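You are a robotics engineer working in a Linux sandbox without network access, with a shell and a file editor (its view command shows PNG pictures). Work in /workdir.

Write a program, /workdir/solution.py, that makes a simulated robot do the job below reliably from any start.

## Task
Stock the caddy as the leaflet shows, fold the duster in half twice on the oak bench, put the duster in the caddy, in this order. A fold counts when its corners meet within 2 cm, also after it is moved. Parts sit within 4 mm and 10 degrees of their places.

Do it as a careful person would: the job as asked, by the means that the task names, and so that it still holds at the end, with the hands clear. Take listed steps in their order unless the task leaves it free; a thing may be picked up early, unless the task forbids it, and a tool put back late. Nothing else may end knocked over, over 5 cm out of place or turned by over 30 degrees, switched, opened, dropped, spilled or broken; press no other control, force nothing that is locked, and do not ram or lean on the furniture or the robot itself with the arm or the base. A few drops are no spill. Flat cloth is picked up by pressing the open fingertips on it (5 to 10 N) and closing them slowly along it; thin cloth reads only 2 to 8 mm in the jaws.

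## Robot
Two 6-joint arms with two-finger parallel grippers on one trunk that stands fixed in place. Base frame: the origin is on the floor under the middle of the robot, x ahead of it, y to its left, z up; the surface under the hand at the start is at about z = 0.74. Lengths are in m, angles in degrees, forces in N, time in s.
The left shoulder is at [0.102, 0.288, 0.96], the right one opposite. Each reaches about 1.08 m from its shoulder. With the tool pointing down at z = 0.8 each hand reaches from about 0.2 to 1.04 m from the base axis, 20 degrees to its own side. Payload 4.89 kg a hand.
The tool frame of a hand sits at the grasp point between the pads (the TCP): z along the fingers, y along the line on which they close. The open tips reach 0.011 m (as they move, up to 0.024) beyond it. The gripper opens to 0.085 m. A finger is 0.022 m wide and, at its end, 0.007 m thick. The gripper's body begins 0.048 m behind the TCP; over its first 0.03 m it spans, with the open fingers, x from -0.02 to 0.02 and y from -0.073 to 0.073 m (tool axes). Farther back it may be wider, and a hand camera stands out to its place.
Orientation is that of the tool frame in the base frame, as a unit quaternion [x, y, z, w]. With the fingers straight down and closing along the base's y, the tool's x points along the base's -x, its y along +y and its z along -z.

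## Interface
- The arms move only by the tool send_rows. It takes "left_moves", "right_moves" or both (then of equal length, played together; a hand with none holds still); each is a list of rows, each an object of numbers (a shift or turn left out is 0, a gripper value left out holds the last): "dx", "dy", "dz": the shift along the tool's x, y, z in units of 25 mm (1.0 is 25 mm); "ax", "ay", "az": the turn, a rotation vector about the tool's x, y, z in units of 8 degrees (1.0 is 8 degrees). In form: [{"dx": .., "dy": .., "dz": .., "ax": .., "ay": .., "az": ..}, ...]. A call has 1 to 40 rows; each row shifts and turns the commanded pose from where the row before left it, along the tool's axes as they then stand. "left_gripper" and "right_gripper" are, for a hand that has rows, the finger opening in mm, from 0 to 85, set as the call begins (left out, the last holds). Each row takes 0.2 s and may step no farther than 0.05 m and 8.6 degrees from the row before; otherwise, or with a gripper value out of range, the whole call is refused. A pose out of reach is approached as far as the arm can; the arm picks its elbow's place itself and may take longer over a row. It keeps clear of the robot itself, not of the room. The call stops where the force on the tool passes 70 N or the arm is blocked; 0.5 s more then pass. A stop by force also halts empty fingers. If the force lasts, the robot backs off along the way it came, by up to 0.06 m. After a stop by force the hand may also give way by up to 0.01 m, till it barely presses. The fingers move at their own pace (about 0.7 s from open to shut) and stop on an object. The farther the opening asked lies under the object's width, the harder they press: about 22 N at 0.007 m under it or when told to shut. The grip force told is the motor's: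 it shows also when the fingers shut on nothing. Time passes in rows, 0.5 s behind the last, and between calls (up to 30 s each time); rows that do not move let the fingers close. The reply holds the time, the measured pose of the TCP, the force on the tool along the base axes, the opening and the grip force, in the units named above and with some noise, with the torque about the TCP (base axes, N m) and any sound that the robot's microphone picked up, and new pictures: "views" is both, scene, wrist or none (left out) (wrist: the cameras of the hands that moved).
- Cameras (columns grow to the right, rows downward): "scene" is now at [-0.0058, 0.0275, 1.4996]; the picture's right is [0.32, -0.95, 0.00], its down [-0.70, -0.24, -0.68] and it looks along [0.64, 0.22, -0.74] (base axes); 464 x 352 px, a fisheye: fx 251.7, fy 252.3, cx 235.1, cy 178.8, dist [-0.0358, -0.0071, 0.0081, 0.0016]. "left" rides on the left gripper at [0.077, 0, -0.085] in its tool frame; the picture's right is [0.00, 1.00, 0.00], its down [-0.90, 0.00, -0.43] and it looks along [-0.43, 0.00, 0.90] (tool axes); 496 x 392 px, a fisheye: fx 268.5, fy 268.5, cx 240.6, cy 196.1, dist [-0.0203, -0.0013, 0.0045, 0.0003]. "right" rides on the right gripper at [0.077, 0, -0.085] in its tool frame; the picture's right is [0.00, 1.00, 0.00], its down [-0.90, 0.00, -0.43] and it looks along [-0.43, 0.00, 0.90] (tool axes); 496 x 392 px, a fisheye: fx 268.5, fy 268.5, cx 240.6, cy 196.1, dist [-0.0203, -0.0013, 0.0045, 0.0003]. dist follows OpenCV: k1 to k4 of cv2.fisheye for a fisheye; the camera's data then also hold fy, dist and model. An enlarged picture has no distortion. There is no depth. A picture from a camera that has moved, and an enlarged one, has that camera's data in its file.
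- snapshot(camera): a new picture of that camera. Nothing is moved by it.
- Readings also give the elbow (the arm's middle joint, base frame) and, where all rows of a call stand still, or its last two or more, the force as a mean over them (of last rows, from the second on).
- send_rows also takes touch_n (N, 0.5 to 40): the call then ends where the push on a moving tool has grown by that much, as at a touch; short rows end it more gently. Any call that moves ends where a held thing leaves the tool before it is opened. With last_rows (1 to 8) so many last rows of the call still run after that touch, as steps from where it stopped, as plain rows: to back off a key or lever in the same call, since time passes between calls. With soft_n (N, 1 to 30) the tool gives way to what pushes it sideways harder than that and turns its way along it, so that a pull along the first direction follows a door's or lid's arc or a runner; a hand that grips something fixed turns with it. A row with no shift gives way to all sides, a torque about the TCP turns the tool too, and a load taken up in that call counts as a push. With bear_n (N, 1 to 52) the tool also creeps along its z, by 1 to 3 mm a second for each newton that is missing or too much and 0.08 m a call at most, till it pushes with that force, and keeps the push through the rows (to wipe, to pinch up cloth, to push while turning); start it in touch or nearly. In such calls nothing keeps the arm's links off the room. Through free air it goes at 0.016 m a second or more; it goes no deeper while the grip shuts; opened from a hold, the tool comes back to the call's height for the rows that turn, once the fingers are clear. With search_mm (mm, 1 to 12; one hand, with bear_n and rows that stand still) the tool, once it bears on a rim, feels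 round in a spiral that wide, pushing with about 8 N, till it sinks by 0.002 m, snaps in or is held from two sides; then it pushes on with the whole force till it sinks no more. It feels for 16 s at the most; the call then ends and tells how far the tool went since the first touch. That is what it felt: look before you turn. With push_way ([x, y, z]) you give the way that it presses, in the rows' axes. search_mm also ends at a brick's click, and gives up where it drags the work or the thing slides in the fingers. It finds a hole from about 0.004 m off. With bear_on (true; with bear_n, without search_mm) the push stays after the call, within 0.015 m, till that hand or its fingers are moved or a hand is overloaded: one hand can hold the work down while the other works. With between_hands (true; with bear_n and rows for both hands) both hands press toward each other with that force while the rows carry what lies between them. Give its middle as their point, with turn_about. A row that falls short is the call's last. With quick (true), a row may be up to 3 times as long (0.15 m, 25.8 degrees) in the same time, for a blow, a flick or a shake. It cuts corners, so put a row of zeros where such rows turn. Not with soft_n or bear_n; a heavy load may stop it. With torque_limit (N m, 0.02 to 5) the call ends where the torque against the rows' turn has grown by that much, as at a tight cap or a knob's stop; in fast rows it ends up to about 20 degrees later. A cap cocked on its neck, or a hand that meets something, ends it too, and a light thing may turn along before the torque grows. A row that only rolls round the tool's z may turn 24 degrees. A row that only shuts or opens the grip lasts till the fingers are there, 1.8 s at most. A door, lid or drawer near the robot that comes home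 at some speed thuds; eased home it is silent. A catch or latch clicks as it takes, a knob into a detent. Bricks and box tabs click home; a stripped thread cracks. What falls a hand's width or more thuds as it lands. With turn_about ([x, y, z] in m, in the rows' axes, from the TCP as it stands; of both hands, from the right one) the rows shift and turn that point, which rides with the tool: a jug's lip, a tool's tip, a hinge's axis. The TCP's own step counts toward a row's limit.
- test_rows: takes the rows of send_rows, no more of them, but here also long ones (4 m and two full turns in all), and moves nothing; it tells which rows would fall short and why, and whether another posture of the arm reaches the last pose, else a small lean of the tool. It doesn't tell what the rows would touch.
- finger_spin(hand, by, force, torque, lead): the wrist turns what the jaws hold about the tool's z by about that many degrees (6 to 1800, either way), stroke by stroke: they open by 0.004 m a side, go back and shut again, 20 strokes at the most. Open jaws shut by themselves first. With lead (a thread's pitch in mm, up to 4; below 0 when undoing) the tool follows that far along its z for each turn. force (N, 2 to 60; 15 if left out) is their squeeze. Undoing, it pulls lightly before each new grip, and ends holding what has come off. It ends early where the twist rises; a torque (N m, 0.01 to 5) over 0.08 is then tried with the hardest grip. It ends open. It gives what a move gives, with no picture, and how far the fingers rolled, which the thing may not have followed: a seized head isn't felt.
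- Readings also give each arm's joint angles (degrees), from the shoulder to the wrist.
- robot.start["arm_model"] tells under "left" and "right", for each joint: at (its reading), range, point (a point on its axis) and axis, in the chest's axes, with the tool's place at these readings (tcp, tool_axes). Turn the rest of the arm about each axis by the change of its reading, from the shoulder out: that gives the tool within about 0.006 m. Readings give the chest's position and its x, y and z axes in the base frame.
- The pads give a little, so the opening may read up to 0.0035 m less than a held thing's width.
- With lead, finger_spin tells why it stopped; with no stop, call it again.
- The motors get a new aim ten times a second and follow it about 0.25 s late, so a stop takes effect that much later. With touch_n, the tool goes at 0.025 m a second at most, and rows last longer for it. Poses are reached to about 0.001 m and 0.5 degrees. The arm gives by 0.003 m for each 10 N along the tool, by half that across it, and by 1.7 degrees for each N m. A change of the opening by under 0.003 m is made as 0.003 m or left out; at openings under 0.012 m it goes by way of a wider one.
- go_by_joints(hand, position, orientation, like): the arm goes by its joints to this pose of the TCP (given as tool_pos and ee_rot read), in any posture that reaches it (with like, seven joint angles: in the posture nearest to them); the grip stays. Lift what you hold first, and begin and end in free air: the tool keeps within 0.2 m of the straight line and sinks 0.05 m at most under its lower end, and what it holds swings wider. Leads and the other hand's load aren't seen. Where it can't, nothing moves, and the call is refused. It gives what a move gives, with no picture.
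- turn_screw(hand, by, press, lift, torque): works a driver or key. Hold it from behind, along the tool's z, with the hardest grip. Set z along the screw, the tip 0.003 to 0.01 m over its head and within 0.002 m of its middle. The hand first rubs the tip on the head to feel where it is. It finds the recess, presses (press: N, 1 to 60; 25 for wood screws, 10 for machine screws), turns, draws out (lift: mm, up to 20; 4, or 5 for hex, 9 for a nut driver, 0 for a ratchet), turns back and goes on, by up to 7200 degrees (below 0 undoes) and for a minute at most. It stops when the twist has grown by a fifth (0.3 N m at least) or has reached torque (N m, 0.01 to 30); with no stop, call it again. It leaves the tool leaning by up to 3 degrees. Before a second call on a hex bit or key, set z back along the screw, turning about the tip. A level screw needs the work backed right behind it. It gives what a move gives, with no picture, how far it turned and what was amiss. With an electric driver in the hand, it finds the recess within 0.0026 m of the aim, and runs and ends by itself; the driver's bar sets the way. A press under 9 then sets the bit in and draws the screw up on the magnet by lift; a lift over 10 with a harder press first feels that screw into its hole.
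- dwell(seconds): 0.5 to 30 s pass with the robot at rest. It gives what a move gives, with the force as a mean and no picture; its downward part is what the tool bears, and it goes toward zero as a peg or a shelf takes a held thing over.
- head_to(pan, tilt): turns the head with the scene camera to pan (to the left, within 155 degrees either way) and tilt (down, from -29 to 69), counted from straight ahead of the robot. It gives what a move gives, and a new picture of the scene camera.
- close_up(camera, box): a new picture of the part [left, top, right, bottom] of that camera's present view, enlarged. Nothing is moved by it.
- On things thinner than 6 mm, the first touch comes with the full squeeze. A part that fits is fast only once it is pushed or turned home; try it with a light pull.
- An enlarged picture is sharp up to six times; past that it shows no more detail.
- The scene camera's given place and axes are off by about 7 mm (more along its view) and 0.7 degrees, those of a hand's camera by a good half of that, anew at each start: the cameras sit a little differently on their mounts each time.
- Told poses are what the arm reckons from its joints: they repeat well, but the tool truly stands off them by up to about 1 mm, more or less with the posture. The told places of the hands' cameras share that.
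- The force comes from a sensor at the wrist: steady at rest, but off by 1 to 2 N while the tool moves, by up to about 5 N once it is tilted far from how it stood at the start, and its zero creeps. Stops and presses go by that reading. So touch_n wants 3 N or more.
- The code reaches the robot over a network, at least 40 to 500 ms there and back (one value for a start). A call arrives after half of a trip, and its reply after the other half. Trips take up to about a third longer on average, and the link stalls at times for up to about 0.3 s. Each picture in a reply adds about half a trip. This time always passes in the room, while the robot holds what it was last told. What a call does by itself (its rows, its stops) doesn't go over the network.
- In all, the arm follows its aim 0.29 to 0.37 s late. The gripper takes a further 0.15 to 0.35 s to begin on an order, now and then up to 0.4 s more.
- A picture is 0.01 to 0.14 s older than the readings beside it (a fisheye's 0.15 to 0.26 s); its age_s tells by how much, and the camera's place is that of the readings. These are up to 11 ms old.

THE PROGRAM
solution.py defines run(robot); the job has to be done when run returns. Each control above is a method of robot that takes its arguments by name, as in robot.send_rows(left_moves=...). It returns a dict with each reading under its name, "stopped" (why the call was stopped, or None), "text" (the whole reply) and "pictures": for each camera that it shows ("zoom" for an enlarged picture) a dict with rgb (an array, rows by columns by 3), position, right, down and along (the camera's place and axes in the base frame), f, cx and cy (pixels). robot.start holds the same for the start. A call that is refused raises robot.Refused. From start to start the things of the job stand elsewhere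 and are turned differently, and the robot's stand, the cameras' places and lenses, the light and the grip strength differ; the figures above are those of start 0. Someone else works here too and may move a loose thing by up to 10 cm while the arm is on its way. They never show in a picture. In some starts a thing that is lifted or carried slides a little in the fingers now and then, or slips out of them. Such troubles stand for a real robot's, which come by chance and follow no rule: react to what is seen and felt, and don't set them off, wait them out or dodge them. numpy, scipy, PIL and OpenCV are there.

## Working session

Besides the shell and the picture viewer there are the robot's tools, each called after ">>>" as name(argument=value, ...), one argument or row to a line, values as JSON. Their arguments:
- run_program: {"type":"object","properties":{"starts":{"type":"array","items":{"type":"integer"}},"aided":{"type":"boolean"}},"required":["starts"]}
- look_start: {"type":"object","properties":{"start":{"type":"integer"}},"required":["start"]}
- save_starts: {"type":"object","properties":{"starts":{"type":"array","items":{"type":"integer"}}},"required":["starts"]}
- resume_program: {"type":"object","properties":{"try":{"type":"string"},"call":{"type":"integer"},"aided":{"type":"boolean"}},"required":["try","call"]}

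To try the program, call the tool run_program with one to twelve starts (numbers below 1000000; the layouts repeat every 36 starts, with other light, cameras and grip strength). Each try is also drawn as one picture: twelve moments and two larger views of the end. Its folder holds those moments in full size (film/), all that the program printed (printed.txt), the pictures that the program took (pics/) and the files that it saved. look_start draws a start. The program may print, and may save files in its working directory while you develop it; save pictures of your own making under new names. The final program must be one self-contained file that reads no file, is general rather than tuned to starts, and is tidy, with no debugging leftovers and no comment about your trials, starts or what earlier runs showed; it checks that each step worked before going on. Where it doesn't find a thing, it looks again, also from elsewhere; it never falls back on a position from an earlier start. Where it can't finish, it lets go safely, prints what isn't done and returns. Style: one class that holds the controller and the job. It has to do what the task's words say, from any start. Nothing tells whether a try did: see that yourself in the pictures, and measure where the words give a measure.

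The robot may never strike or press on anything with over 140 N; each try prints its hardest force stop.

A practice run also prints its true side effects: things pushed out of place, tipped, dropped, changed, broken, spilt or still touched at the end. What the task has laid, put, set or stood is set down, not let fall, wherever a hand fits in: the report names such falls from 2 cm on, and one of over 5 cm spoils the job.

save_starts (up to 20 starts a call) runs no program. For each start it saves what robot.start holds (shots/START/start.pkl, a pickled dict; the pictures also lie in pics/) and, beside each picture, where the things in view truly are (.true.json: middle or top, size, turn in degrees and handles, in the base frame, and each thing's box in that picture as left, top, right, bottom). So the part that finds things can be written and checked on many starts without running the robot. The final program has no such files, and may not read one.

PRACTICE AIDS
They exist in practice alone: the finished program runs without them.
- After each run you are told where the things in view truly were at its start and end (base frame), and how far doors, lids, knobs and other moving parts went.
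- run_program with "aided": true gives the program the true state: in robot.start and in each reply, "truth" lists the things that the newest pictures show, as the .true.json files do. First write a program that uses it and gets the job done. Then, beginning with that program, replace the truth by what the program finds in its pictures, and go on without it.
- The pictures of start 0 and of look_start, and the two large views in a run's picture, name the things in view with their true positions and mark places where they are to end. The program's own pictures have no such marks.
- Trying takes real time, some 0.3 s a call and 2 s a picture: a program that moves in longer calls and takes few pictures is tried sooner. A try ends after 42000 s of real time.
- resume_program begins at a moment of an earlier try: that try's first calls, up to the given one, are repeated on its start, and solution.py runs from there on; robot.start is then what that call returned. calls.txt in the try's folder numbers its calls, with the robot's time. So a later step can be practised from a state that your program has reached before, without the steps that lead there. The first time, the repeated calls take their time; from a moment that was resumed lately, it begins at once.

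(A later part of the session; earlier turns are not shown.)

```bash
cd /workdir && ls && wc -l src/*.py solution.py && awk 'length>120{print FILENAME":"FNR": "length}' src/[a-f]*.py
```

```text
__pycache__
dev
log.txt
pics
runs
shots
solution.py
src
start0
   193 src/a_head.py
    85 src/b_1caddy.py
   159 src/b_2parts.py
   149 src/c_motion.py
    66 src/d_1bearings.py
   354 src/d_2stock.py
   411 src/e_cloth.py
    57 src/f_job.py
    98 src/y_dbg.py
    19 src/y_state.py
     7 src/z1.py
    29 src/z2.py
     5 src/z3.py
     4 src/z4.py
    12 src/z5.py
    29 src/z6.py
    19 src/z7.py
    16 src/z8.py
     6 src/z9.py
  1474 solution.py
  3192 total
src/b_1caddy.py:43: 122
src/b_2parts.py:22: 123
src/b_2parts.py:115: 123
src/b_2parts.py:138: 124
src/b_2parts.py:150: 124
src/c_motion.py:110: 123
src/d_2stock.py:190: 121
src/d_2stock.py:250: 123
src/d_2stock.py:252: 133
src/e_cloth.py:286: 122
src/e_cloth.py:289: 121
src/e_cloth.py:400: 123
064 analysis: 7/12 <=20mm; failures = fresh curl of last-pinched (sheet far) corners -> dog-ear under strip in shallow trail / droop+fold in clasp; 238 asymmetric M-pinch. Ideas: fold 1 w/ EDGE DRAG fully on bench, press corners, slide-turn strip 90; plough flap open
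065: fold 1 = edge drag + press corners + slide-turn (064 version saved dev/e_cloth_064.txt); hole_drift fallback applied
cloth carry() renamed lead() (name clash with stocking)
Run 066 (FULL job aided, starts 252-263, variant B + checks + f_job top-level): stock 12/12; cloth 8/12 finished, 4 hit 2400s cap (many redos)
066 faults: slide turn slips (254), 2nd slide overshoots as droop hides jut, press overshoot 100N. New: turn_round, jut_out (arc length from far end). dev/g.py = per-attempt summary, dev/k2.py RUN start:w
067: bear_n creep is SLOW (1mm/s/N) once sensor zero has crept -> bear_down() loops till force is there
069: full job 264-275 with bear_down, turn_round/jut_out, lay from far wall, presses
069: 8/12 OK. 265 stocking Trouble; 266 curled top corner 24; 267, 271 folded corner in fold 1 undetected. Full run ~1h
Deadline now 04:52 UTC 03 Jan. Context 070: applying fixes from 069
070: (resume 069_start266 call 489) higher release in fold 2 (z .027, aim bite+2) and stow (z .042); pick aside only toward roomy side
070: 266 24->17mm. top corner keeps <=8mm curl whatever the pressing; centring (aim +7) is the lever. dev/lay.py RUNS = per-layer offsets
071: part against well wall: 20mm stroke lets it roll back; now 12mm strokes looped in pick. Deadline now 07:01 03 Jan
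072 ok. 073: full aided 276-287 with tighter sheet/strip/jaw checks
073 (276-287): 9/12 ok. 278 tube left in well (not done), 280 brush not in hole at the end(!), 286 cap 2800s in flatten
```

```bash
cd /workdir && cat src/a_head.py src/b_1caddy.py
```

```text
"""Stock the caddy, fold the duster twice on the bench and lay it in the caddy's well.

A pose is [x, y, z, yaw, lean_x, lean_y]: the TCP in the base frame (m), the turn of the
downward tool about the vertical, and how far its wrist leans toward +x and +y (degrees).
"""
from itertools import product
from types import SimpleNamespace

import cv2
import numpy as np
from scipy.ndimage import gaussian_filter1d, grey_closing, map_coordinates, maximum_filter1d
from scipy.optimize import least_squares, minimize
from scipy.spatial.transform import Rotation

HANDS = ("left", "right")
OTHER = {"left": "right", "right": "left"}
SIDE = {"left": 1, "right": -1}
BASE_AXIS = {"left": np.array([0.06, 0.42]), "right": np.array([0.06, -0.42])}
TOOL_DOWN = Rotation.from_quat([0, 1, 0, 0])
CAMERA_PLACE = np.array([0.077, 0.0, -0.085])
CAMERA_AXES = np.array([[0, 1, 0], [-0.903, 0, -0.4297], [-0.4297, 0, 0.903]]).T

BENCH_Z = 0.74
TIP = 0.0255            # from the TCP to the shut fingertips
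TRAVEL_Z = 0.90         # the fingertips clear everything that stands on the bench
DUSTER = 0.315          # side of the duster
PACKET = (0.16, 0.16)   # size of the duster when it is folded twice
OVERHANG = 0.024        # of an edge of the duster that is to be taken by its faces
GRIP_INSET = 0.014      # from the side hems to the middle of the fingers that hold such an edge
SPLAY = 7               # outward lean of two hands that work side by side
PITCH = -36             # of hands that reach under an overhang
EMPTY = 0.0012          # jaws that read less than this hold nothing
ONE_LAYER = 0.0025      # and less than this, a nip of a single layer
CLASPED = {2: (0.002, 0.006), 4: (0.0034, 0.008)}       # what the jaws read on so many flat layers


class Trouble(Exception):
    """A step that cannot be finished."""


class Mishap(Exception):
    """Something has gone wrong with the duster, so that it has to be spread out anew."""


def unit(v):
    return np.asarray(v, float) / (np.linalg.norm(v) + 1e-12)


def heading(v):
    return np.degrees(np.arctan2(v[1], v[0]))


def direction(angle):
    return np.array([np.cos(np.radians(angle)), np.sin(np.radians(angle))])


def wrap(angle, middle=0.0, span=360.0):
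    return (angle - middle + span / 2) % span - span / 2 + middle


def at(xy, z):
    return np.array([xy[0], xy[1], z], float)


def pose(place, yaw=0.0, lean=(0.0, 0.0)):
    return np.array([*place, yaw, *lean], float)


def shifted(q, xy=(0.0, 0.0), dz=0.0):
    return q + [xy[0], xy[1], dz, 0, 0, 0]


def rotation(q):
    lean = Rotation.from_rotvec([-q[5], q[4], 0], degrees=True)
    return lean * Rotation.from_euler("z", q[3], degrees=True) * TOOL_DOWN


def attitude(turn, yaw):
    """Yaw and leans of a tool that is turned so, with the yaw nearest to the given one."""
    up = turn.apply([0, 0, -1])
    lean = unit(up[:2]) * np.degrees(np.arccos(np.clip(up[2], -1, 1)))
    upright = Rotation.from_rotvec([lean[1], -lean[0], 0], degrees=True) * turn
    return wrap(heading(upright.apply([-1, 0, 0])), yaw), lean


def retreat(opening):
    """How far the fingertips have drawn back at an opening (mm)."""
    return np.interp(opening, [30, 45, 65, 85], [0, 0.001, 0.005, 0.0135])


def project(view, points):
    """Pixels of base-frame points."""
    p = (np.asarray(points, float) - view.place) @ view.axes
    if view.dist is None:
        return p[..., :2] / p[..., 2:] * view.focus + view.centre
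    r = np.hypot(p[..., 0], p[..., 1]) + 1e-12
    t = np.arctan2(r, p[..., 2])
    bent = t * np.polyval([*view.dist[::-1], 1], t * t)
    return p[..., :2] * (bent / r)[..., None] * view.focus + view.centre


def plan_view(view, centre, half, z, grain=0.001):
    """The picture laid onto a level plane, and the xy of each of its pixels."""
    ahead, across = (np.arange(h - grain / 2, -h, -grain) for h in half)
    grid = np.stack(np.broadcast_arrays(centre[0] + ahead[:, None], centre[1] + across, z), -1)
    pixels = project(view, grid).astype(np.float32)
    return cv2.remap(view.rgb, pixels[..., 0], pixels[..., 1], cv2.INTER_LINEAR), grid[..., :2]


def hues(rgb, blur=1.0):
    """Log ratios red/green and green/blue, and the log brightness."""
    level = np.log(cv2.GaussianBlur(rgb.astype(np.float32), (0, 0), blur) + 8)
    return level[..., 0] - level[..., 1], level[..., 1] - level[..., 2], level.mean(-1)


def is_duster(rgb):
    red, yellow, _ = hues(rgb)
    return (yellow > 0.56) & (red > 0.03) & (red < 0.4)


def is_board(rgb):
    red, yellow, _ = hues(rgb, 2)
    return (red < 0) & (yellow - red > 0.2)


def largest_outline(mask, grid, step=0.002):
    """Counter-clockwise outline of the largest patch, evenly spaced, and its area."""
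    mask = cv2.morphologyEx(mask.astype(np.uint8), cv2.MORPH_CLOSE, np.ones((3, 3)))
    patches = cv2.findContours(mask, cv2.RETR_EXTERNAL, cv2.CHAIN_APPROX_NONE)[0]
    patch = max(patches, key=cv2.contourArea, default=())
    if len(patch) < 20:
        return None, 0.0
    ring = grid[patch[:, 0, 1], patch[:, 0, 0]]
    area = np.sum(ring[:, 0] * np.roll(ring[:, 1], -1) - ring[:, 1] * np.roll(ring[:, 0], -1)) / 2
    ring = np.vstack([ring, ring[:1]])[::1 if area > 0 else -1]
    along = np.r_[0, np.cumsum(np.hypot(*np.diff(ring, axis=0).T))]
    stops = np.arange(0, along[-1], step)
    return np.c_[np.interp(stops, along, ring[:, 0]), np.interp(stops, along, ring[:, 1])], abs(area)


def fit_quad(outline):
    """Four straight edges through an outline; corners near-left, near-right, far-right, far-left."""
    turn = wrap(cv2.minAreaRect(np.float32(outline * 1000))[2], 0, 90)
    lines = []
    for normal in (direction(turn + a) for a in (180, 270, 0, 90)):
        tangent = np.array([-normal[1], normal[0]])
        u, v = outline @ tangent, outline @ normal
        band = np.abs(u - (u.max() + u.min()) / 2) < 0.38 * np.ptp(u)
        edge = band & (v > v[band].mean())
        slope, offset = np.polyfit(u[edge], v[edge], 1)
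        lines.append(np.r_[normal - slope * tangent, offset] / np.hypot(1, slope))
    lines = np.array(lines)
    corners = np.array([np.linalg.solve(lines[[i - 1, i], :2], lines[[i - 1, i], 2]) for i in range(4)])
    return SimpleNamespace(
        outline=outline,
        corners=corners,
        edges=np.hypot(*(np.roll(corners, -1, 0) - corners).T),
        stray=np.abs((outline @ lines[:, :2].T - lines[:, 2]).max(1)).max(),
        gaps=np.array([np.hypot(*(outline - c).T).min() for c in corners]))


def corner_of(outline, signs):
    """The corner of a squarely lying outline that points along signs of x and y, from the edges beside it."""
    points = outline * signs
    tip = points[points.sum(1).argmax()]
    beside = np.abs(tip - points - 0.015) < 0.01
    return np.array([points[beside[:, 1 - i], i].max(initial=tip[i] - 0.02) for i in (0, 1)]) * signs


def outline_tips(outline):
    """Convex bends of an outline, each rated by how much it looks like a corner of the cloth."""
    ring = gaussian_filter1d(outline, 1, axis=0, mode="wrap")
    back, ahead = np.roll(ring, 12, 0) - ring, np.roll(ring, -12, 0) - ring
    bend = (heading(back.T) - heading(ahead.T)) % 360
    tips = []
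    for i in np.nonzero((-bend == maximum_filter1d(-bend, 21, mode="wrap")) & (bend < 160))[0]:
        arms, waviness = [], 0.0
        for way in (-1, 1):
            arm = ring[(i + way * np.arange(3, 26)) % len(ring)]
            _, spread, axes = np.linalg.svd(arm - arm.mean(0))
            arms.append(axes[0] * np.sign(axes[0] @ (arm[-1] - arm[0])))
            waviness += spread[1] / np.sqrt(len(arm))
        angle = np.degrees(np.arccos(np.clip(arms[0] @ arms[1], -1, 1)))
        inward = unit(ring[(i + np.arange(-15, 16)) % len(ring)].mean(0) - ring[i])
        merit = -max(0, angle - 100) / 25 - max(0, 80 - angle) / 80 - min(waviness, 0.006) / 0.004
        tips.append(SimpleNamespace(index=i, place=ring[i], inward=inward, bend=bend[i], merit=merit))
    return tips


def outside(polygon, point):
    """Distance of a point from a polygon, negative inside."""
    return -cv2.pointPolygonTest(np.float32(polygon * 1000), tuple(map(float, point * 1000)), True) / 1000



CADDY = np.array([0.264, 0.212])     # along and across its own axes
CADDY_Z = 0.77
HOLE_Z = 0.7685                      # where the chamfer of a hole ends
HOLES = np.array([[0.102, 0.076], [0.102, 0.024], [0.102, -0.030], [0.102, -0.078]])
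HOLE_RADII = np.array([0.01275, 0.01375, 0.01475, 0.00975])
HOLE_DEPTH = 0.016
WELL = np.array([-0.027, 0.0])
WELL_SIDE = 0.198
WELL_Z = 0.746


def placed(frame, points):
    """Base-frame xy of points that are given in a frame [x, y, yaw]."""
    return frame[:2] + np.asarray(points) @ [direction(frame[2]), direction(frame[2] + 90)]


def seen_from(frame, points):
    """Base-frame xy of points, given in a frame [x, y, yaw]."""
    return placed(np.array([0, 0, -frame[2]]), np.asarray(points) - frame[:2])


def rectangle(frame, size):
    return placed(frame, np.array([[1, 1], [-1, 1], [-1, -1], [1, -1]]) * size / 2)


def match_caddy(view, centre, half, grain=0.002):
    """Frame of the pale tray with its rim, its shaded well and its row of holes, and how well it matches."""
    def fine(levels):
        return np.float32(levels - cv2.GaussianBlur(levels, (0, 0), 6))

    picture, grid = plan_view(view, centre, half, CADDY_Z, grain)
    blue = fine(np.log(np.where(is_duster(picture), picture[..., 0] * 0.9, picture[..., 2]) + 20.0)).clip(-0.2, 0.2)
    steps = np.arange(0.18, -0.181, -grain)
    around = np.stack(np.meshgrid(steps, steps, indexing="ij"), -1)
    best = (0.0, None)
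    for yaw in np.arange(-45, 46, 1.5):
        own = seen_from(np.array([0, 0, yaw]), around)
        beyond = (np.abs(own) > CADDY / 2).any(-1)
        in_hole = (np.linalg.norm(own[..., None, :] - HOLES, axis=-1) < HOLE_RADII).any(-1)
        from_wall = (WELL_SIDE / 2 - np.abs(own - WELL)).min(-1)
        shade = np.select([beyond, in_hole, from_wall > 0], [0, 0.5, np.interp(from_wall, [0.003, 0.015], [0.5, 0.9])], 1)
        _, score, _, (column, row) = cv2.minMaxLoc(cv2.matchTemplate(blue, fine(shade), cv2.TM_CCORR_NORMED))
        if score > best[0]:
            best = (score, np.r_[grid[row, column] - 0.179, yaw])
    return best[::-1]


def fit_hole(view, centre, radius):
    """Middle of the dark round hole near centre; None if there is none."""
    picture, grid = plan_view(view, centre, (radius + 0.02,) * 2, HOLE_Z)
    reach = int(radius * 1000) + 4
    disc = np.hypot(*np.indices((2 * reach + 1,) * 2) - reach) > radius * 1000
    column, row = cv2.minMaxLoc(cv2.matchTemplate(picture[..., 1], np.uint8(disc), cv2.TM_CCOEFF_NORMED))[3]
    centre = grid[row + reach, column + reach]
    light = cv2.GaussianBlur(np.log(view.rgb.mean(-1) + 8), (0, 0), 1)
    rays = direction(np.arange(0, 360, 6)).T
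    for slack in (0.004, 0.002):
        steps = radius + np.arange(-slack, slack, 0.0001)
        points = centre + rays[:, None] * steps[:, None]
        pixels = project(view, np.dstack([points, np.full(points.shape[:2], HOLE_Z)]))
        rise = gaussian_filter1d(map_coordinates(light, pixels.T[::-1], order=1).T, 4, order=1)
        rim = points[np.arange(len(rays)), rise.argmax(1)]
        fit = least_squares(lambda p: (np.hypot(*(rim - p[:2]).T) - p[2]) * 1000, [*centre, radius],
                            loss="cauchy", f_scale=0.4)
        centre = fit.x[:2]
    round_enough = np.mean(np.abs(fit.fun) < 0.8) > 0.7 and abs(fit.x[2] - radius) < 0.0015
    return centre if round_enough and np.median(rise.max(1)) > 0.006 else None


def remounted(view, error):
    """The view from a camera that is shifted and turned by error, along its own axes."""
    return SimpleNamespace(**dict(vars(view), place=view.place + view.axes @ error[:3],
                                  axes=view.axes @ Rotation.from_rotvec(error[3:]).as_matrix()))


def front_edge(views, centre):
    """The x of the step in colour that runs across the bench and stays in place from view to view."""
    steps = []
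    for view in views:
        picture, grid = plan_view(view, centre, (0.16, 0.2), BENCH_Z)
        slope = gaussian_filter1d(np.log(picture + 8.0), 2, axis=0, order=1)
        steps.append(np.abs(np.median(slope, axis=1)).sum(-1))
    return grid[np.argmax(np.min(steps, axis=0)), 0, 0]
```

```bash
cd /workdir && cat src/b_2parts.py src/c_motion.py src/d_1bearings.py
```

```text
COLOURS = (None, "red", "green", "blue", "white", "dark", "metal", "bristle")
UP = np.array([0.0, 0.0, 1.0])
MIDDLE = 0.04           # from a part's foot to about its middle
SLANTS = (((-14, 20), (-14, -20)), ((-26, 0), (6, 0)), ((-8, 30), (-8, -2)), ((-8, -30), (-8, 2)))


def make_part(name, hole, rest, seated, *rings):
    """A solid of revolution; rings are (height, radius, colour above) in mm.

    It lies at a tilt of rest, and its mean colour evidence is over seated when it stands in its hole.
    """
    heights, radii = np.array([ring[:2] for ring in rings], float).T / 1000
    return SimpleNamespace(name=name, hole=hole, rest=rest, seated=seated, heights=heights, radii=radii,
                           width=2 * radii.max(), middles=(heights[1:] + heights[:-1]) / 2,
                           colours=[COLOURS.index(ring[2]) for ring in rings[:-1]])


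PARTS = [
    make_part("brush", 0, 90, 0.36,
              (0, 12, "dark"), (36, 12, None), (36.5, 10.5, "metal"), (46, 10.5, "bristle"), (73, 12, "dark"), (75, 10.5)),
    make_part("air puffer", 1, 80, 0.1,
              (0, 13, "red"), (16, 13, "red"), (26, 19, "red"), (38, 20.5, "red"), (50, 18, "red"), (59, 11, "red"),
              (62, 4, "dark"), (92, 2)),
    make_part("cleaner bottle", 2, 90, 0.0,
              (0, 14, "white"), (18, 14, "blue"), (44, 14, "white"), (50, 14, "white"), (57, 9, "blue"), (72, 9)),
    make_part("swab tube", 3, 90, 0.1,
              (0, 9, "green"), (56, 9.2, "white"), (68, 9.5)),
]


def colour_evidence(view, scale):
    """A layer for each of COLOURS: 1 where a small thing has that colour, -1 where it has not."""
    def square(size):
        return np.ones((int(size * scale) | 1,) * 2, np.uint8)

    red, yellow, light = hues(view.rgb, 0.8)
    shade = cv2.morphologyEx(light, cv2.MORPH_BLACKHAT, square(0.04))
    shine = cv2.morphologyEx(light, cv2.MORPH_TOPHAT, square(0.04))
    rough = cv2.GaussianBlur(np.hypot(*np.gradient(light)), (0, 0), 0.001 * scale) * scale / 1000
    dark = (shade - 0.42) / 0.2 - np.maximum(0, (yellow - 0.3) / 0.12) - np.maximum(0, (-red - 0.08) / 0.1)
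    white = np.minimum.reduce([(0.4 - red - yellow) / 0.1, (red + 0.1) / 0.05, np.maximum((shine - 0.17) / 0.12, -0.2)])
    greener = np.clip(cv2.blur(yellow - red, square(0.06).shape) + 0.25, 0.42, 0.57)
    layers = np.clip([
        0 * red,
        np.minimum((red - 0.62) / 0.15, (red - yellow - 0.2) / 0.15),
        np.minimum.reduce([(yellow - red - greener) / 0.08, (-red - 0.05) / 0.08, yellow / 0.05]),
        np.minimum((-red - yellow - 0.35) / 0.15, -yellow / 0.1),
        white,
        dark,
        np.maximum(white, np.minimum((rough - 0.06) / 0.04, 0.3)),
        np.minimum.reduce([(rough - 0.03) / 0.04, (red + 0.05) / 0.1, (0.55 - yellow) / 0.1]).clip(-0.7, 0.5),
    ], -1, 1)
    return layers


def drawing(view, part, foot, axis):
    """The pixels (rows, columns) that the part would cover in the view, and its colour at each."""
    side = unit(np.cross(axis, [0.6, 0.3, 0.7]))
    circle = direction(np.arange(0, 360, 22.5)).T @ [side, np.cross(axis, side)]
    points = foot + part.heights[:, None, None] * axis + part.radii[:, None, None] * circle
    if np.min((points - view.place) @ view.axes[:, 2]) < 0.02:
        return np.zeros((3, 0), int)
    pixels = project(view, points)
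    low = np.clip(pixels.min((0, 1)), 0, np.subtract(view.rgb.shape[1::-1], 1)).astype(int)
    high = np.clip(pixels.max((0, 1)) + 2, low + 1, view.rgb.shape[1::-1]).astype(int)
    drawn = np.zeros((high - low)[::-1], np.uint8)
    pixels = np.int32((pixels - low).clip(-1e4, 1e4) * 16)
    for band in np.argsort(-np.abs(part.middles - (view.place - foot) @ axis)):
        cv2.fillConvexPoly(drawn, cv2.convexHull(pixels[band:band + 2].reshape(-1, 2)), part.colours[band], shift=4)
    rows, columns = np.nonzero(drawn)
    return rows + low[1], columns + low[0], drawn[rows, columns]


def agreement(view, part, foot, axis):
    """Summed evidence, in square mm, over the part as it would look in the view; and the area summed."""
    rows, columns, colours = drawing(view, part, foot, axis)
    return np.array([view.evidence[colours, rows, columns].sum(), len(rows)]) * (1000 / view.scale) ** 2


def balls(part, foot, axis):
    """Balls [x, y, z, radius] that fill a part."""
    return [[*(foot + h * axis), np.interp(h, part.heights, part.radii)]
            for h in np.linspace(0.011, part.heights[-1] - 0.005, 7)]


def hand_balls(part, play):
    """Balls that fill a hand, in its tool frame, whose jaws stand that far off the part."""
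    jaw = part.width / 2 + play
    finger = ((jaw + 0.002, 0.013, 0.012), (jaw + 0.008, -0.01, 0.015), (jaw + 0.02, -0.04, 0.02))
    return ([[0, side * y, z, r] for side in (-1, 1) for y, z, r in finger]
            + [[0, 0, -0.09, 0.04], [0, 0, -0.17, 0.05], [0.065, 0, -0.085, 0.02], [-0.045, 0, -0.11, 0.02]])


def lowest_z(goal, load, things):
    """How low the TCP may be at a pose for the load's balls to pass over the bench, the board and the things."""
    centres = at(goal, 0) + rotation(goal).apply(load[:, :3])
    apart = things[:, :3] - centres[:, None]
    overlap = (load[:, 3:] + things[:, 3] + 0.012) ** 2 - (apart[..., :2] ** 2).sum(-1)
    over_things = np.where(overlap > 0, apart[..., 2] + np.sqrt(np.abs(overlap)) + 0.012, 0).max()
    return max(over_things, (BENCH_Z + 0.018 + load[:, 3] - centres[:, 2]).max())


def part_guesses(view, part):
    """Poses (foot, axis) that would put a band of the part onto a patch of its colour."""
    for colour in set(part.colours) & set(range(1, 6)):
        _, _, sizes, middles = cv2.connectedComponentsWithStats(np.uint8(view.evidence[colour] > 0.3))
        areas = sizes[:, 4] / view.scale ** 2
        bands = part.middles[np.equal(part.colours, colour)]
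        for i in [i for i in np.argsort(-areas) if i and 0.00008 < areas[i] < 0.003][:6]:
            ray = view.axes @ [*(middles[i] - view.centre) / view.focus, 1]
            for along in bands if len(bands) < 3 else [bands.mean()]:
                stances = [(UP, along + lift) for lift in (0, 0.01)]
                stances += [(at(direction(a), 0), part.width / 2 + lift) for a in range(0, 360, 30) for lift in (0, 0.025)]
                for axis, height in stances:
                    yield view.place + ray * (BENCH_Z + height - view.place[2]) / ray[2] - along * axis, axis


def leaning(tilt, pointing):
    return at(direction(pointing) * np.sin(np.radians(tilt)), np.cos(np.radians(tilt)))


def make_hold(hand, along, depth, angle):
    """How a part sits in a hand: its foot and axis in the tool frame, and its angle to the fingers."""
    axis = -leaning(angle, 0)
    return SimpleNamespace(hand=hand, angle=angle, axis=axis, foot=depth * UP - along * axis)


def refine_part(views, part, middle, axis, turns):
    """The pose near the given one that agrees best with the views; the axis may swing along turns."""
    def posed(p):
        turned = unit(axis + 0.2 * p[3:] @ turns)
        return middle + 0.006 * p[:3] - MIDDLE * turned, turned

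    count = 3 + len(turns)
    best = minimize(lambda p: -sum(agreement(view, part, *posed(p))[0] for view in views), np.zeros(count),
                    method="Nelder-Mead", options=dict(initial_simplex=np.eye(count + 1, count) - 0.2, xatol=0.03, fatol=3))
    foot, axis = posed(best.x)
    total, area = np.transpose([agreement(view, part, foot, axis) for view in views])
    return SimpleNamespace(foot=foot, axis=axis, middle=foot + MIDDLE * axis, tilt=np.degrees(np.arccos(axis[2])),
                           total=total.sum(), quality=total / np.maximum(area, 250))


def locate_part(views, part):
    """Where the part is in views from two sides; None if they do not show it."""
    guesses = [guess for view in views for guess in part_guesses(view, part)]
    guesses.sort(key=lambda guess: -sum(agreement(view, part, *guess)[0] for view in views))
    chosen = guesses[:3] + [guess for guess in guesses[3:] if guess[1] is UP][:1]
    fits = [refine_part(views, part, foot + MIDDLE * axis, axis, np.linalg.svd(axis[None])[2][1:]) for foot, axis in chosen]
    best = max(fits, key=lambda fit: fit.total, default=None)
    if best is None:
        return None
    pointing = heading(best.axis)
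    if best.tilt < 30:
        steady = refine_part(views, part, best.middle, UP, np.zeros((0, 3)))
    else:
        steady = refine_part(views, part, best.middle, leaning(part.rest, pointing), leaning(90, pointing + 90)[None])
    return steady if steady.total > 0.85 * best.total else best

class Job:
    """The controller of the two arms and their cameras, and the job that it does."""

    def __init__(self, robot):
        self.robot = robot
        self.state = robot.start
        self.lens = {hand: robot.start["pictures"][hand] for hand in HANDS}
        self.mount = {hand: np.zeros(6) for hand in HANDS}
        self.dice = np.random.default_rng(0)
        self.edge = 0.35        # x of the bench's front edge, once it is seen
        self.work = None        # middle of the free stretch of bench between caddy and board
        self.caddy = None
        self.board = None
        self.heap = None
        self.span = None        # between the two hands that hold an end of the duster
        self.seen = {}

    # ---------------------------------------------------------------- moving

    def call(self, control, **arguments):
        reply = getattr(self.robot, control)(**arguments)
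        if "left_tool_pos" in reply:
            self.state = reply
        return reply

    def place(self, hand):
        return np.array(self.state[hand + "_tool_pos"], float)

    def turn(self, hand):
        return Rotation.from_quat(self.state[hand + "_ee_rot"])

    def opening(self, hand):
        return self.state[hand + "_grip_width"]

    def pose(self, hand):
        """The hand's pose, with the yaw counted as far as the wrist has really turned."""
        joints = self.state[hand + "_joint angles"]
        return pose(self.place(hand), *attitude(self.turn(hand), (joints[6] - joints[0]) * SIDE[hand]))

    def raised(self, hand, z=TRAVEL_Z):
        now = self.pose(hand)
        return pose(at(now, z), now[3], now[4:] * (now[2] > z - 0.03)) if now[2] < z else now

    def easy_yaw(self, hand, place, yaw, span=180.0):
        """Of the equivalent yaws, the one nearest the middle of the wrist's range."""
        return wrap(yaw, heading(place[:2] - BASE_AXIS[hand]) + 12 * SIDE[hand], span)

    def rows(self, legs, step, swing):
        """Rows that lead through legs, a list of {hand: pose}."""
        aim = {hand: self.pose(hand) for hand in legs[0]}
        rows = {hand: [] for hand in aim}
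        for leg in legs:
            ways = {hand: leg[hand] - aim[hand] for hand in aim}
            count = max(max(np.linalg.norm(way[:3]) / step, (abs(way[3]) + np.hypot(*way[4:])) / swing)
                        for way in ways.values())
            count = max(1, int(np.ceil(count - 1e-6)))
            for hand, way in ways.items():
                for _ in range(count):
                    back = rotation(aim[hand]).inv()
                    aim[hand] = aim[hand] + way / count
                    shift = back.apply(way[:3] / count) / 0.025
                    twist = (back * rotation(aim[hand])).as_rotvec(degrees=True) / 8
                    rows[hand].append(dict(zip(("dx", "dy", "dz", "ax", "ay", "az"), map(float, [*shift, *twist]))))
        return rows

    def follow(self, legs, step=0.045, swing=8.4, grip=None, rest=0, **options):
        """Move the hands through legs; tells whether they got there."""
        rows = {hand: part + [{"dx": 0.0}] * rest for hand, part in self.rows(legs, step, swing).items()}
        for first in range(0, len(rows[next(iter(rows))]), 40):
            moves = {hand + "_moves": part[first:first + 40] for hand, part in rows.items()}
            if grip is not None:
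                moves.update({hand + "_gripper": float(grip) for hand in rows})
            if self.call("send_rows", **moves, **options)["stopped"]:
                return False
        return all(np.linalg.norm(self.place(hand) - q[:3]) < 0.006 for hand, q in legs[-1].items())

    def move(self, hand, *poses, **options):
        return self.follow([{hand: q} for q in poses], **options)

    def wait(self, hands, rows=2, **options):
        return self.follow([{hand: self.pose(hand) for hand in hands}], rest=rows - 1, **options)

    def reachable(self, legs):
        rows = self.rows(legs, 0.2, 45)
        try:
            reply = self.call("test_rows", **{hand + "_moves": part for hand, part in rows.items()})
        except self.robot.Refused:
            return False
        return "hand would fall short" not in reply["text"]

    def route(self, hand, goal, height=TRAVEL_Z):
        """Poses that lead up, across and down to a goal, and keep back from the leaflet on the way."""
        start, end = self.raised(hand, height), shifted(goal, dz=max(0.0, height - goal[2]))
        far = self.edge + 0.29 if abs(end[1] - start[1]) > 0.15 else np.inf
        return [start, *[shifted(q, (far - q[0], 0)) for q in (start, end) if q[0] > far], end, goal]

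    def park(self, *hands, grip=None):
        """Take hands up and out to their own sides."""
        for hand in hands:
            goal = pose([0.42, 0.55 * SIDE[hand], BENCH_Z + 0.28])
            if np.linalg.norm(self.place(hand) - goal[:3]) > 0.02:
                self.move(hand, *self.route(hand, goal), grip=grip)
            if np.linalg.norm(self.place(hand) - goal[:3]) > 0.08:
                self.untangle(hand, goal)

    def untangle(self, hand, goal):
        """Bring an arm that straight moves leave stuck back to the posture that it began in."""
        try:
            self.call("go_by_joints", hand=hand, position=goal[:3].tolist(), orientation=rotation(goal).as_quat().tolist(),
                      like=list(self.robot.start[hand + "_joint angles"]))
        except self.robot.Refused:
            raise Trouble(f"the {hand} arm is stuck") from None

    # ---------------------------------------------------------------- seeing

    def view(self, hand, picture):
        """A picture with its camera, put right by what is known of the camera's mount."""
        return remounted(SimpleNamespace(
            rgb=picture["rgb"], dist=picture.get("dist"), place=np.array(picture["position"]),
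            axes=Rotation.from_matrix(np.c_[picture["right"], picture["down"], picture["along"]]).as_matrix(),
            focus=np.array([picture["f"], picture.get("fy", picture["f"])]),
            centre=np.array([picture["cx"], picture["cy"]])), self.mount[hand])

    def enlarge(self, hand, target, half):
        """An enlarged picture from a hand's camera that takes in a box about the target."""
        turn = self.turn(hand)
        right, down, along = (turn.as_matrix() @ CAMERA_AXES).T
        whole = self.view(hand, dict(self.lens[hand], position=self.place(hand) + turn.apply(CAMERA_PLACE),
                                     right=right, down=down, along=along))
        pixels = project(whole, target + (np.indices((3, 3, 3)).reshape(3, -1).T - 1) * half)
        size = np.array(whole.rgb.shape[1::-1])
        low = np.clip(pixels.min(0), 0, size - 40)
        high = np.clip(pixels.max(0), low + 40, size)
        reply = self.call("close_up", camera=hand, box=[int(v) for v in (*low, *high)])
        view = self.view(hand, reply["pictures"]["zoom"])
        view.scale = view.focus[0] / ((target - view.place) @ view.axes[:, 2])
        return view

    def look(self, hand, target, half, distance, slant=(0, 0), yaw=0.0, grip=0):
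        """Bring the hand's camera that far over the target, slanting toward +x and +y, and take a picture."""
        goal = pose(target, yaw, slant + 8.5 * direction(yaw))
        goal[:3] -= rotation(goal).apply(CAMERA_PLACE + distance * unit([-0.15, 0, 1]))
        self.park(OTHER[hand])
        self.move(hand, *self.route(hand, goal), grip=grip, rest=2)
        return self.enlarge(hand, target, half)

    def nearer_hand(self, place):
        return min(HANDS, key=lambda hand: np.linalg.norm(place[:2] - BASE_AXIS[hand]))

    # ---------------------------------------------------------------- taking one's bearings

    def find_caddy(self, grip=0):
        """Look where the caddy was, and then elsewhere; gives the view that shows it."""
        places = [((0.58, -0.25), 0.26, 0.58), ((0.55, 0.0), 0.26, 0.58), ((0.5, -0.45), 0.26, 0.58)]
        if self.caddy is not None:
            places.insert(0, (self.caddy[:2], 0.16, 0.42))
        for centre, half, distance in places:
            view = self.look("right", at(centre, CADDY_Z), (half, half * 1.2, 0.02), distance, (-20, 0), grip=grip)
            frame, score = match_caddy(view, np.array(centre), (half + 0.12, half + 0.16))
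            if score > 0.37:
                self.caddy = frame
                return view
        raise Trouble("the caddy is not to be seen")

    def calibrate(self, hand):
        """Find how the hand's camera sits on its mount, from several views of the empty holes."""
        self.mount[hand] = np.zeros(6)
        toward = heading(placed(self.caddy, HOLES[1]) - BASE_AXIS[hand])
        slant = -direction(toward) * (12 if hand == "right" else 33)
        guess, sights = np.r_[np.zeros(6), self.caddy], []
        doubt = np.array([0.004, 0.004, 0.007, 0.007, 0.007, 0.007, 0.02, 0.02, 5])

        def misfit(p):
            holes = placed(p[6:], HOLES)
            off = [(project(remounted(view, p[:6]), at(holes[i], HOLE_Z)) - pixel) / view.scale
                   for view, i, pixel in sights]
            return np.r_[np.ravel(off) / 0.0002, (p - np.r_[np.zeros(6), self.caddy]) / doubt]

        for distance, yaw in ((0.4, 0), (0.22, 0), (0.29, 65), (0.29, -85)):
            row = at(placed(guess[6:], HOLES.mean(0)), HOLE_Z)
            view = self.look(hand, row, (0.04, 0.115, 0), distance, slant, yaw)
            better = remounted(view, guess[:6])
            for i, hole in enumerate(placed(guess[6:], HOLES)):
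                found = fit_hole(better, hole, HOLE_RADII[i])
                if found is not None:
                    sights.append((view, i, project(better, at(found, HOLE_Z))))
            fit = least_squares(misfit, guess, x_scale=doubt, loss="soft_l1", f_scale=2)
            guess = fit.x
        if len(sights) < 11 or np.std(fit.fun[:-9]) > 3:
            return False
        self.mount[hand], self.caddy = guess[:6], guess[6:]
        return True

    def map_bench(self):
        """Find the bench's front edge, the board, the duster and the free stretch in between."""
        centre = self.caddy[:2] + [-0.02, 0.4]
        views = [self.look("left", at(centre, BENCH_Z), (0.22, 0.34, 0), 0.56, slant) for slant in ((-16, 0), (0, 0))]
        self.edge = front_edge(views, centre - [0.16, 0.06])
        picture, grid = plan_view(views[1], centre, (0.26, 0.4), BENCH_Z + 0.009, 0.002)
        self.heap = largest_outline(is_duster(picture), grid)[0]
        board, area = largest_outline(is_board(picture), grid)
        self.board = cv2.boxPoints(cv2.minAreaRect(np.float32(board * 1000))) / 1000 if area > 0.01 else None
        right = rectangle(self.caddy, CADDY)[:, 1].max()
        left = right + 0.46 if self.board is None else self.board[:, 1].min()
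        self.work = np.array([self.edge + 0.168, (left + right) / 2, BENCH_Z])

    def take_bearings(self):
        for hand in ("right", "left"):
            for attempt in range(3):
                if self.caddy is None or attempt:
                    self.find_caddy()
                if self.calibrate(hand):
                    break
        self.map_bench()
```

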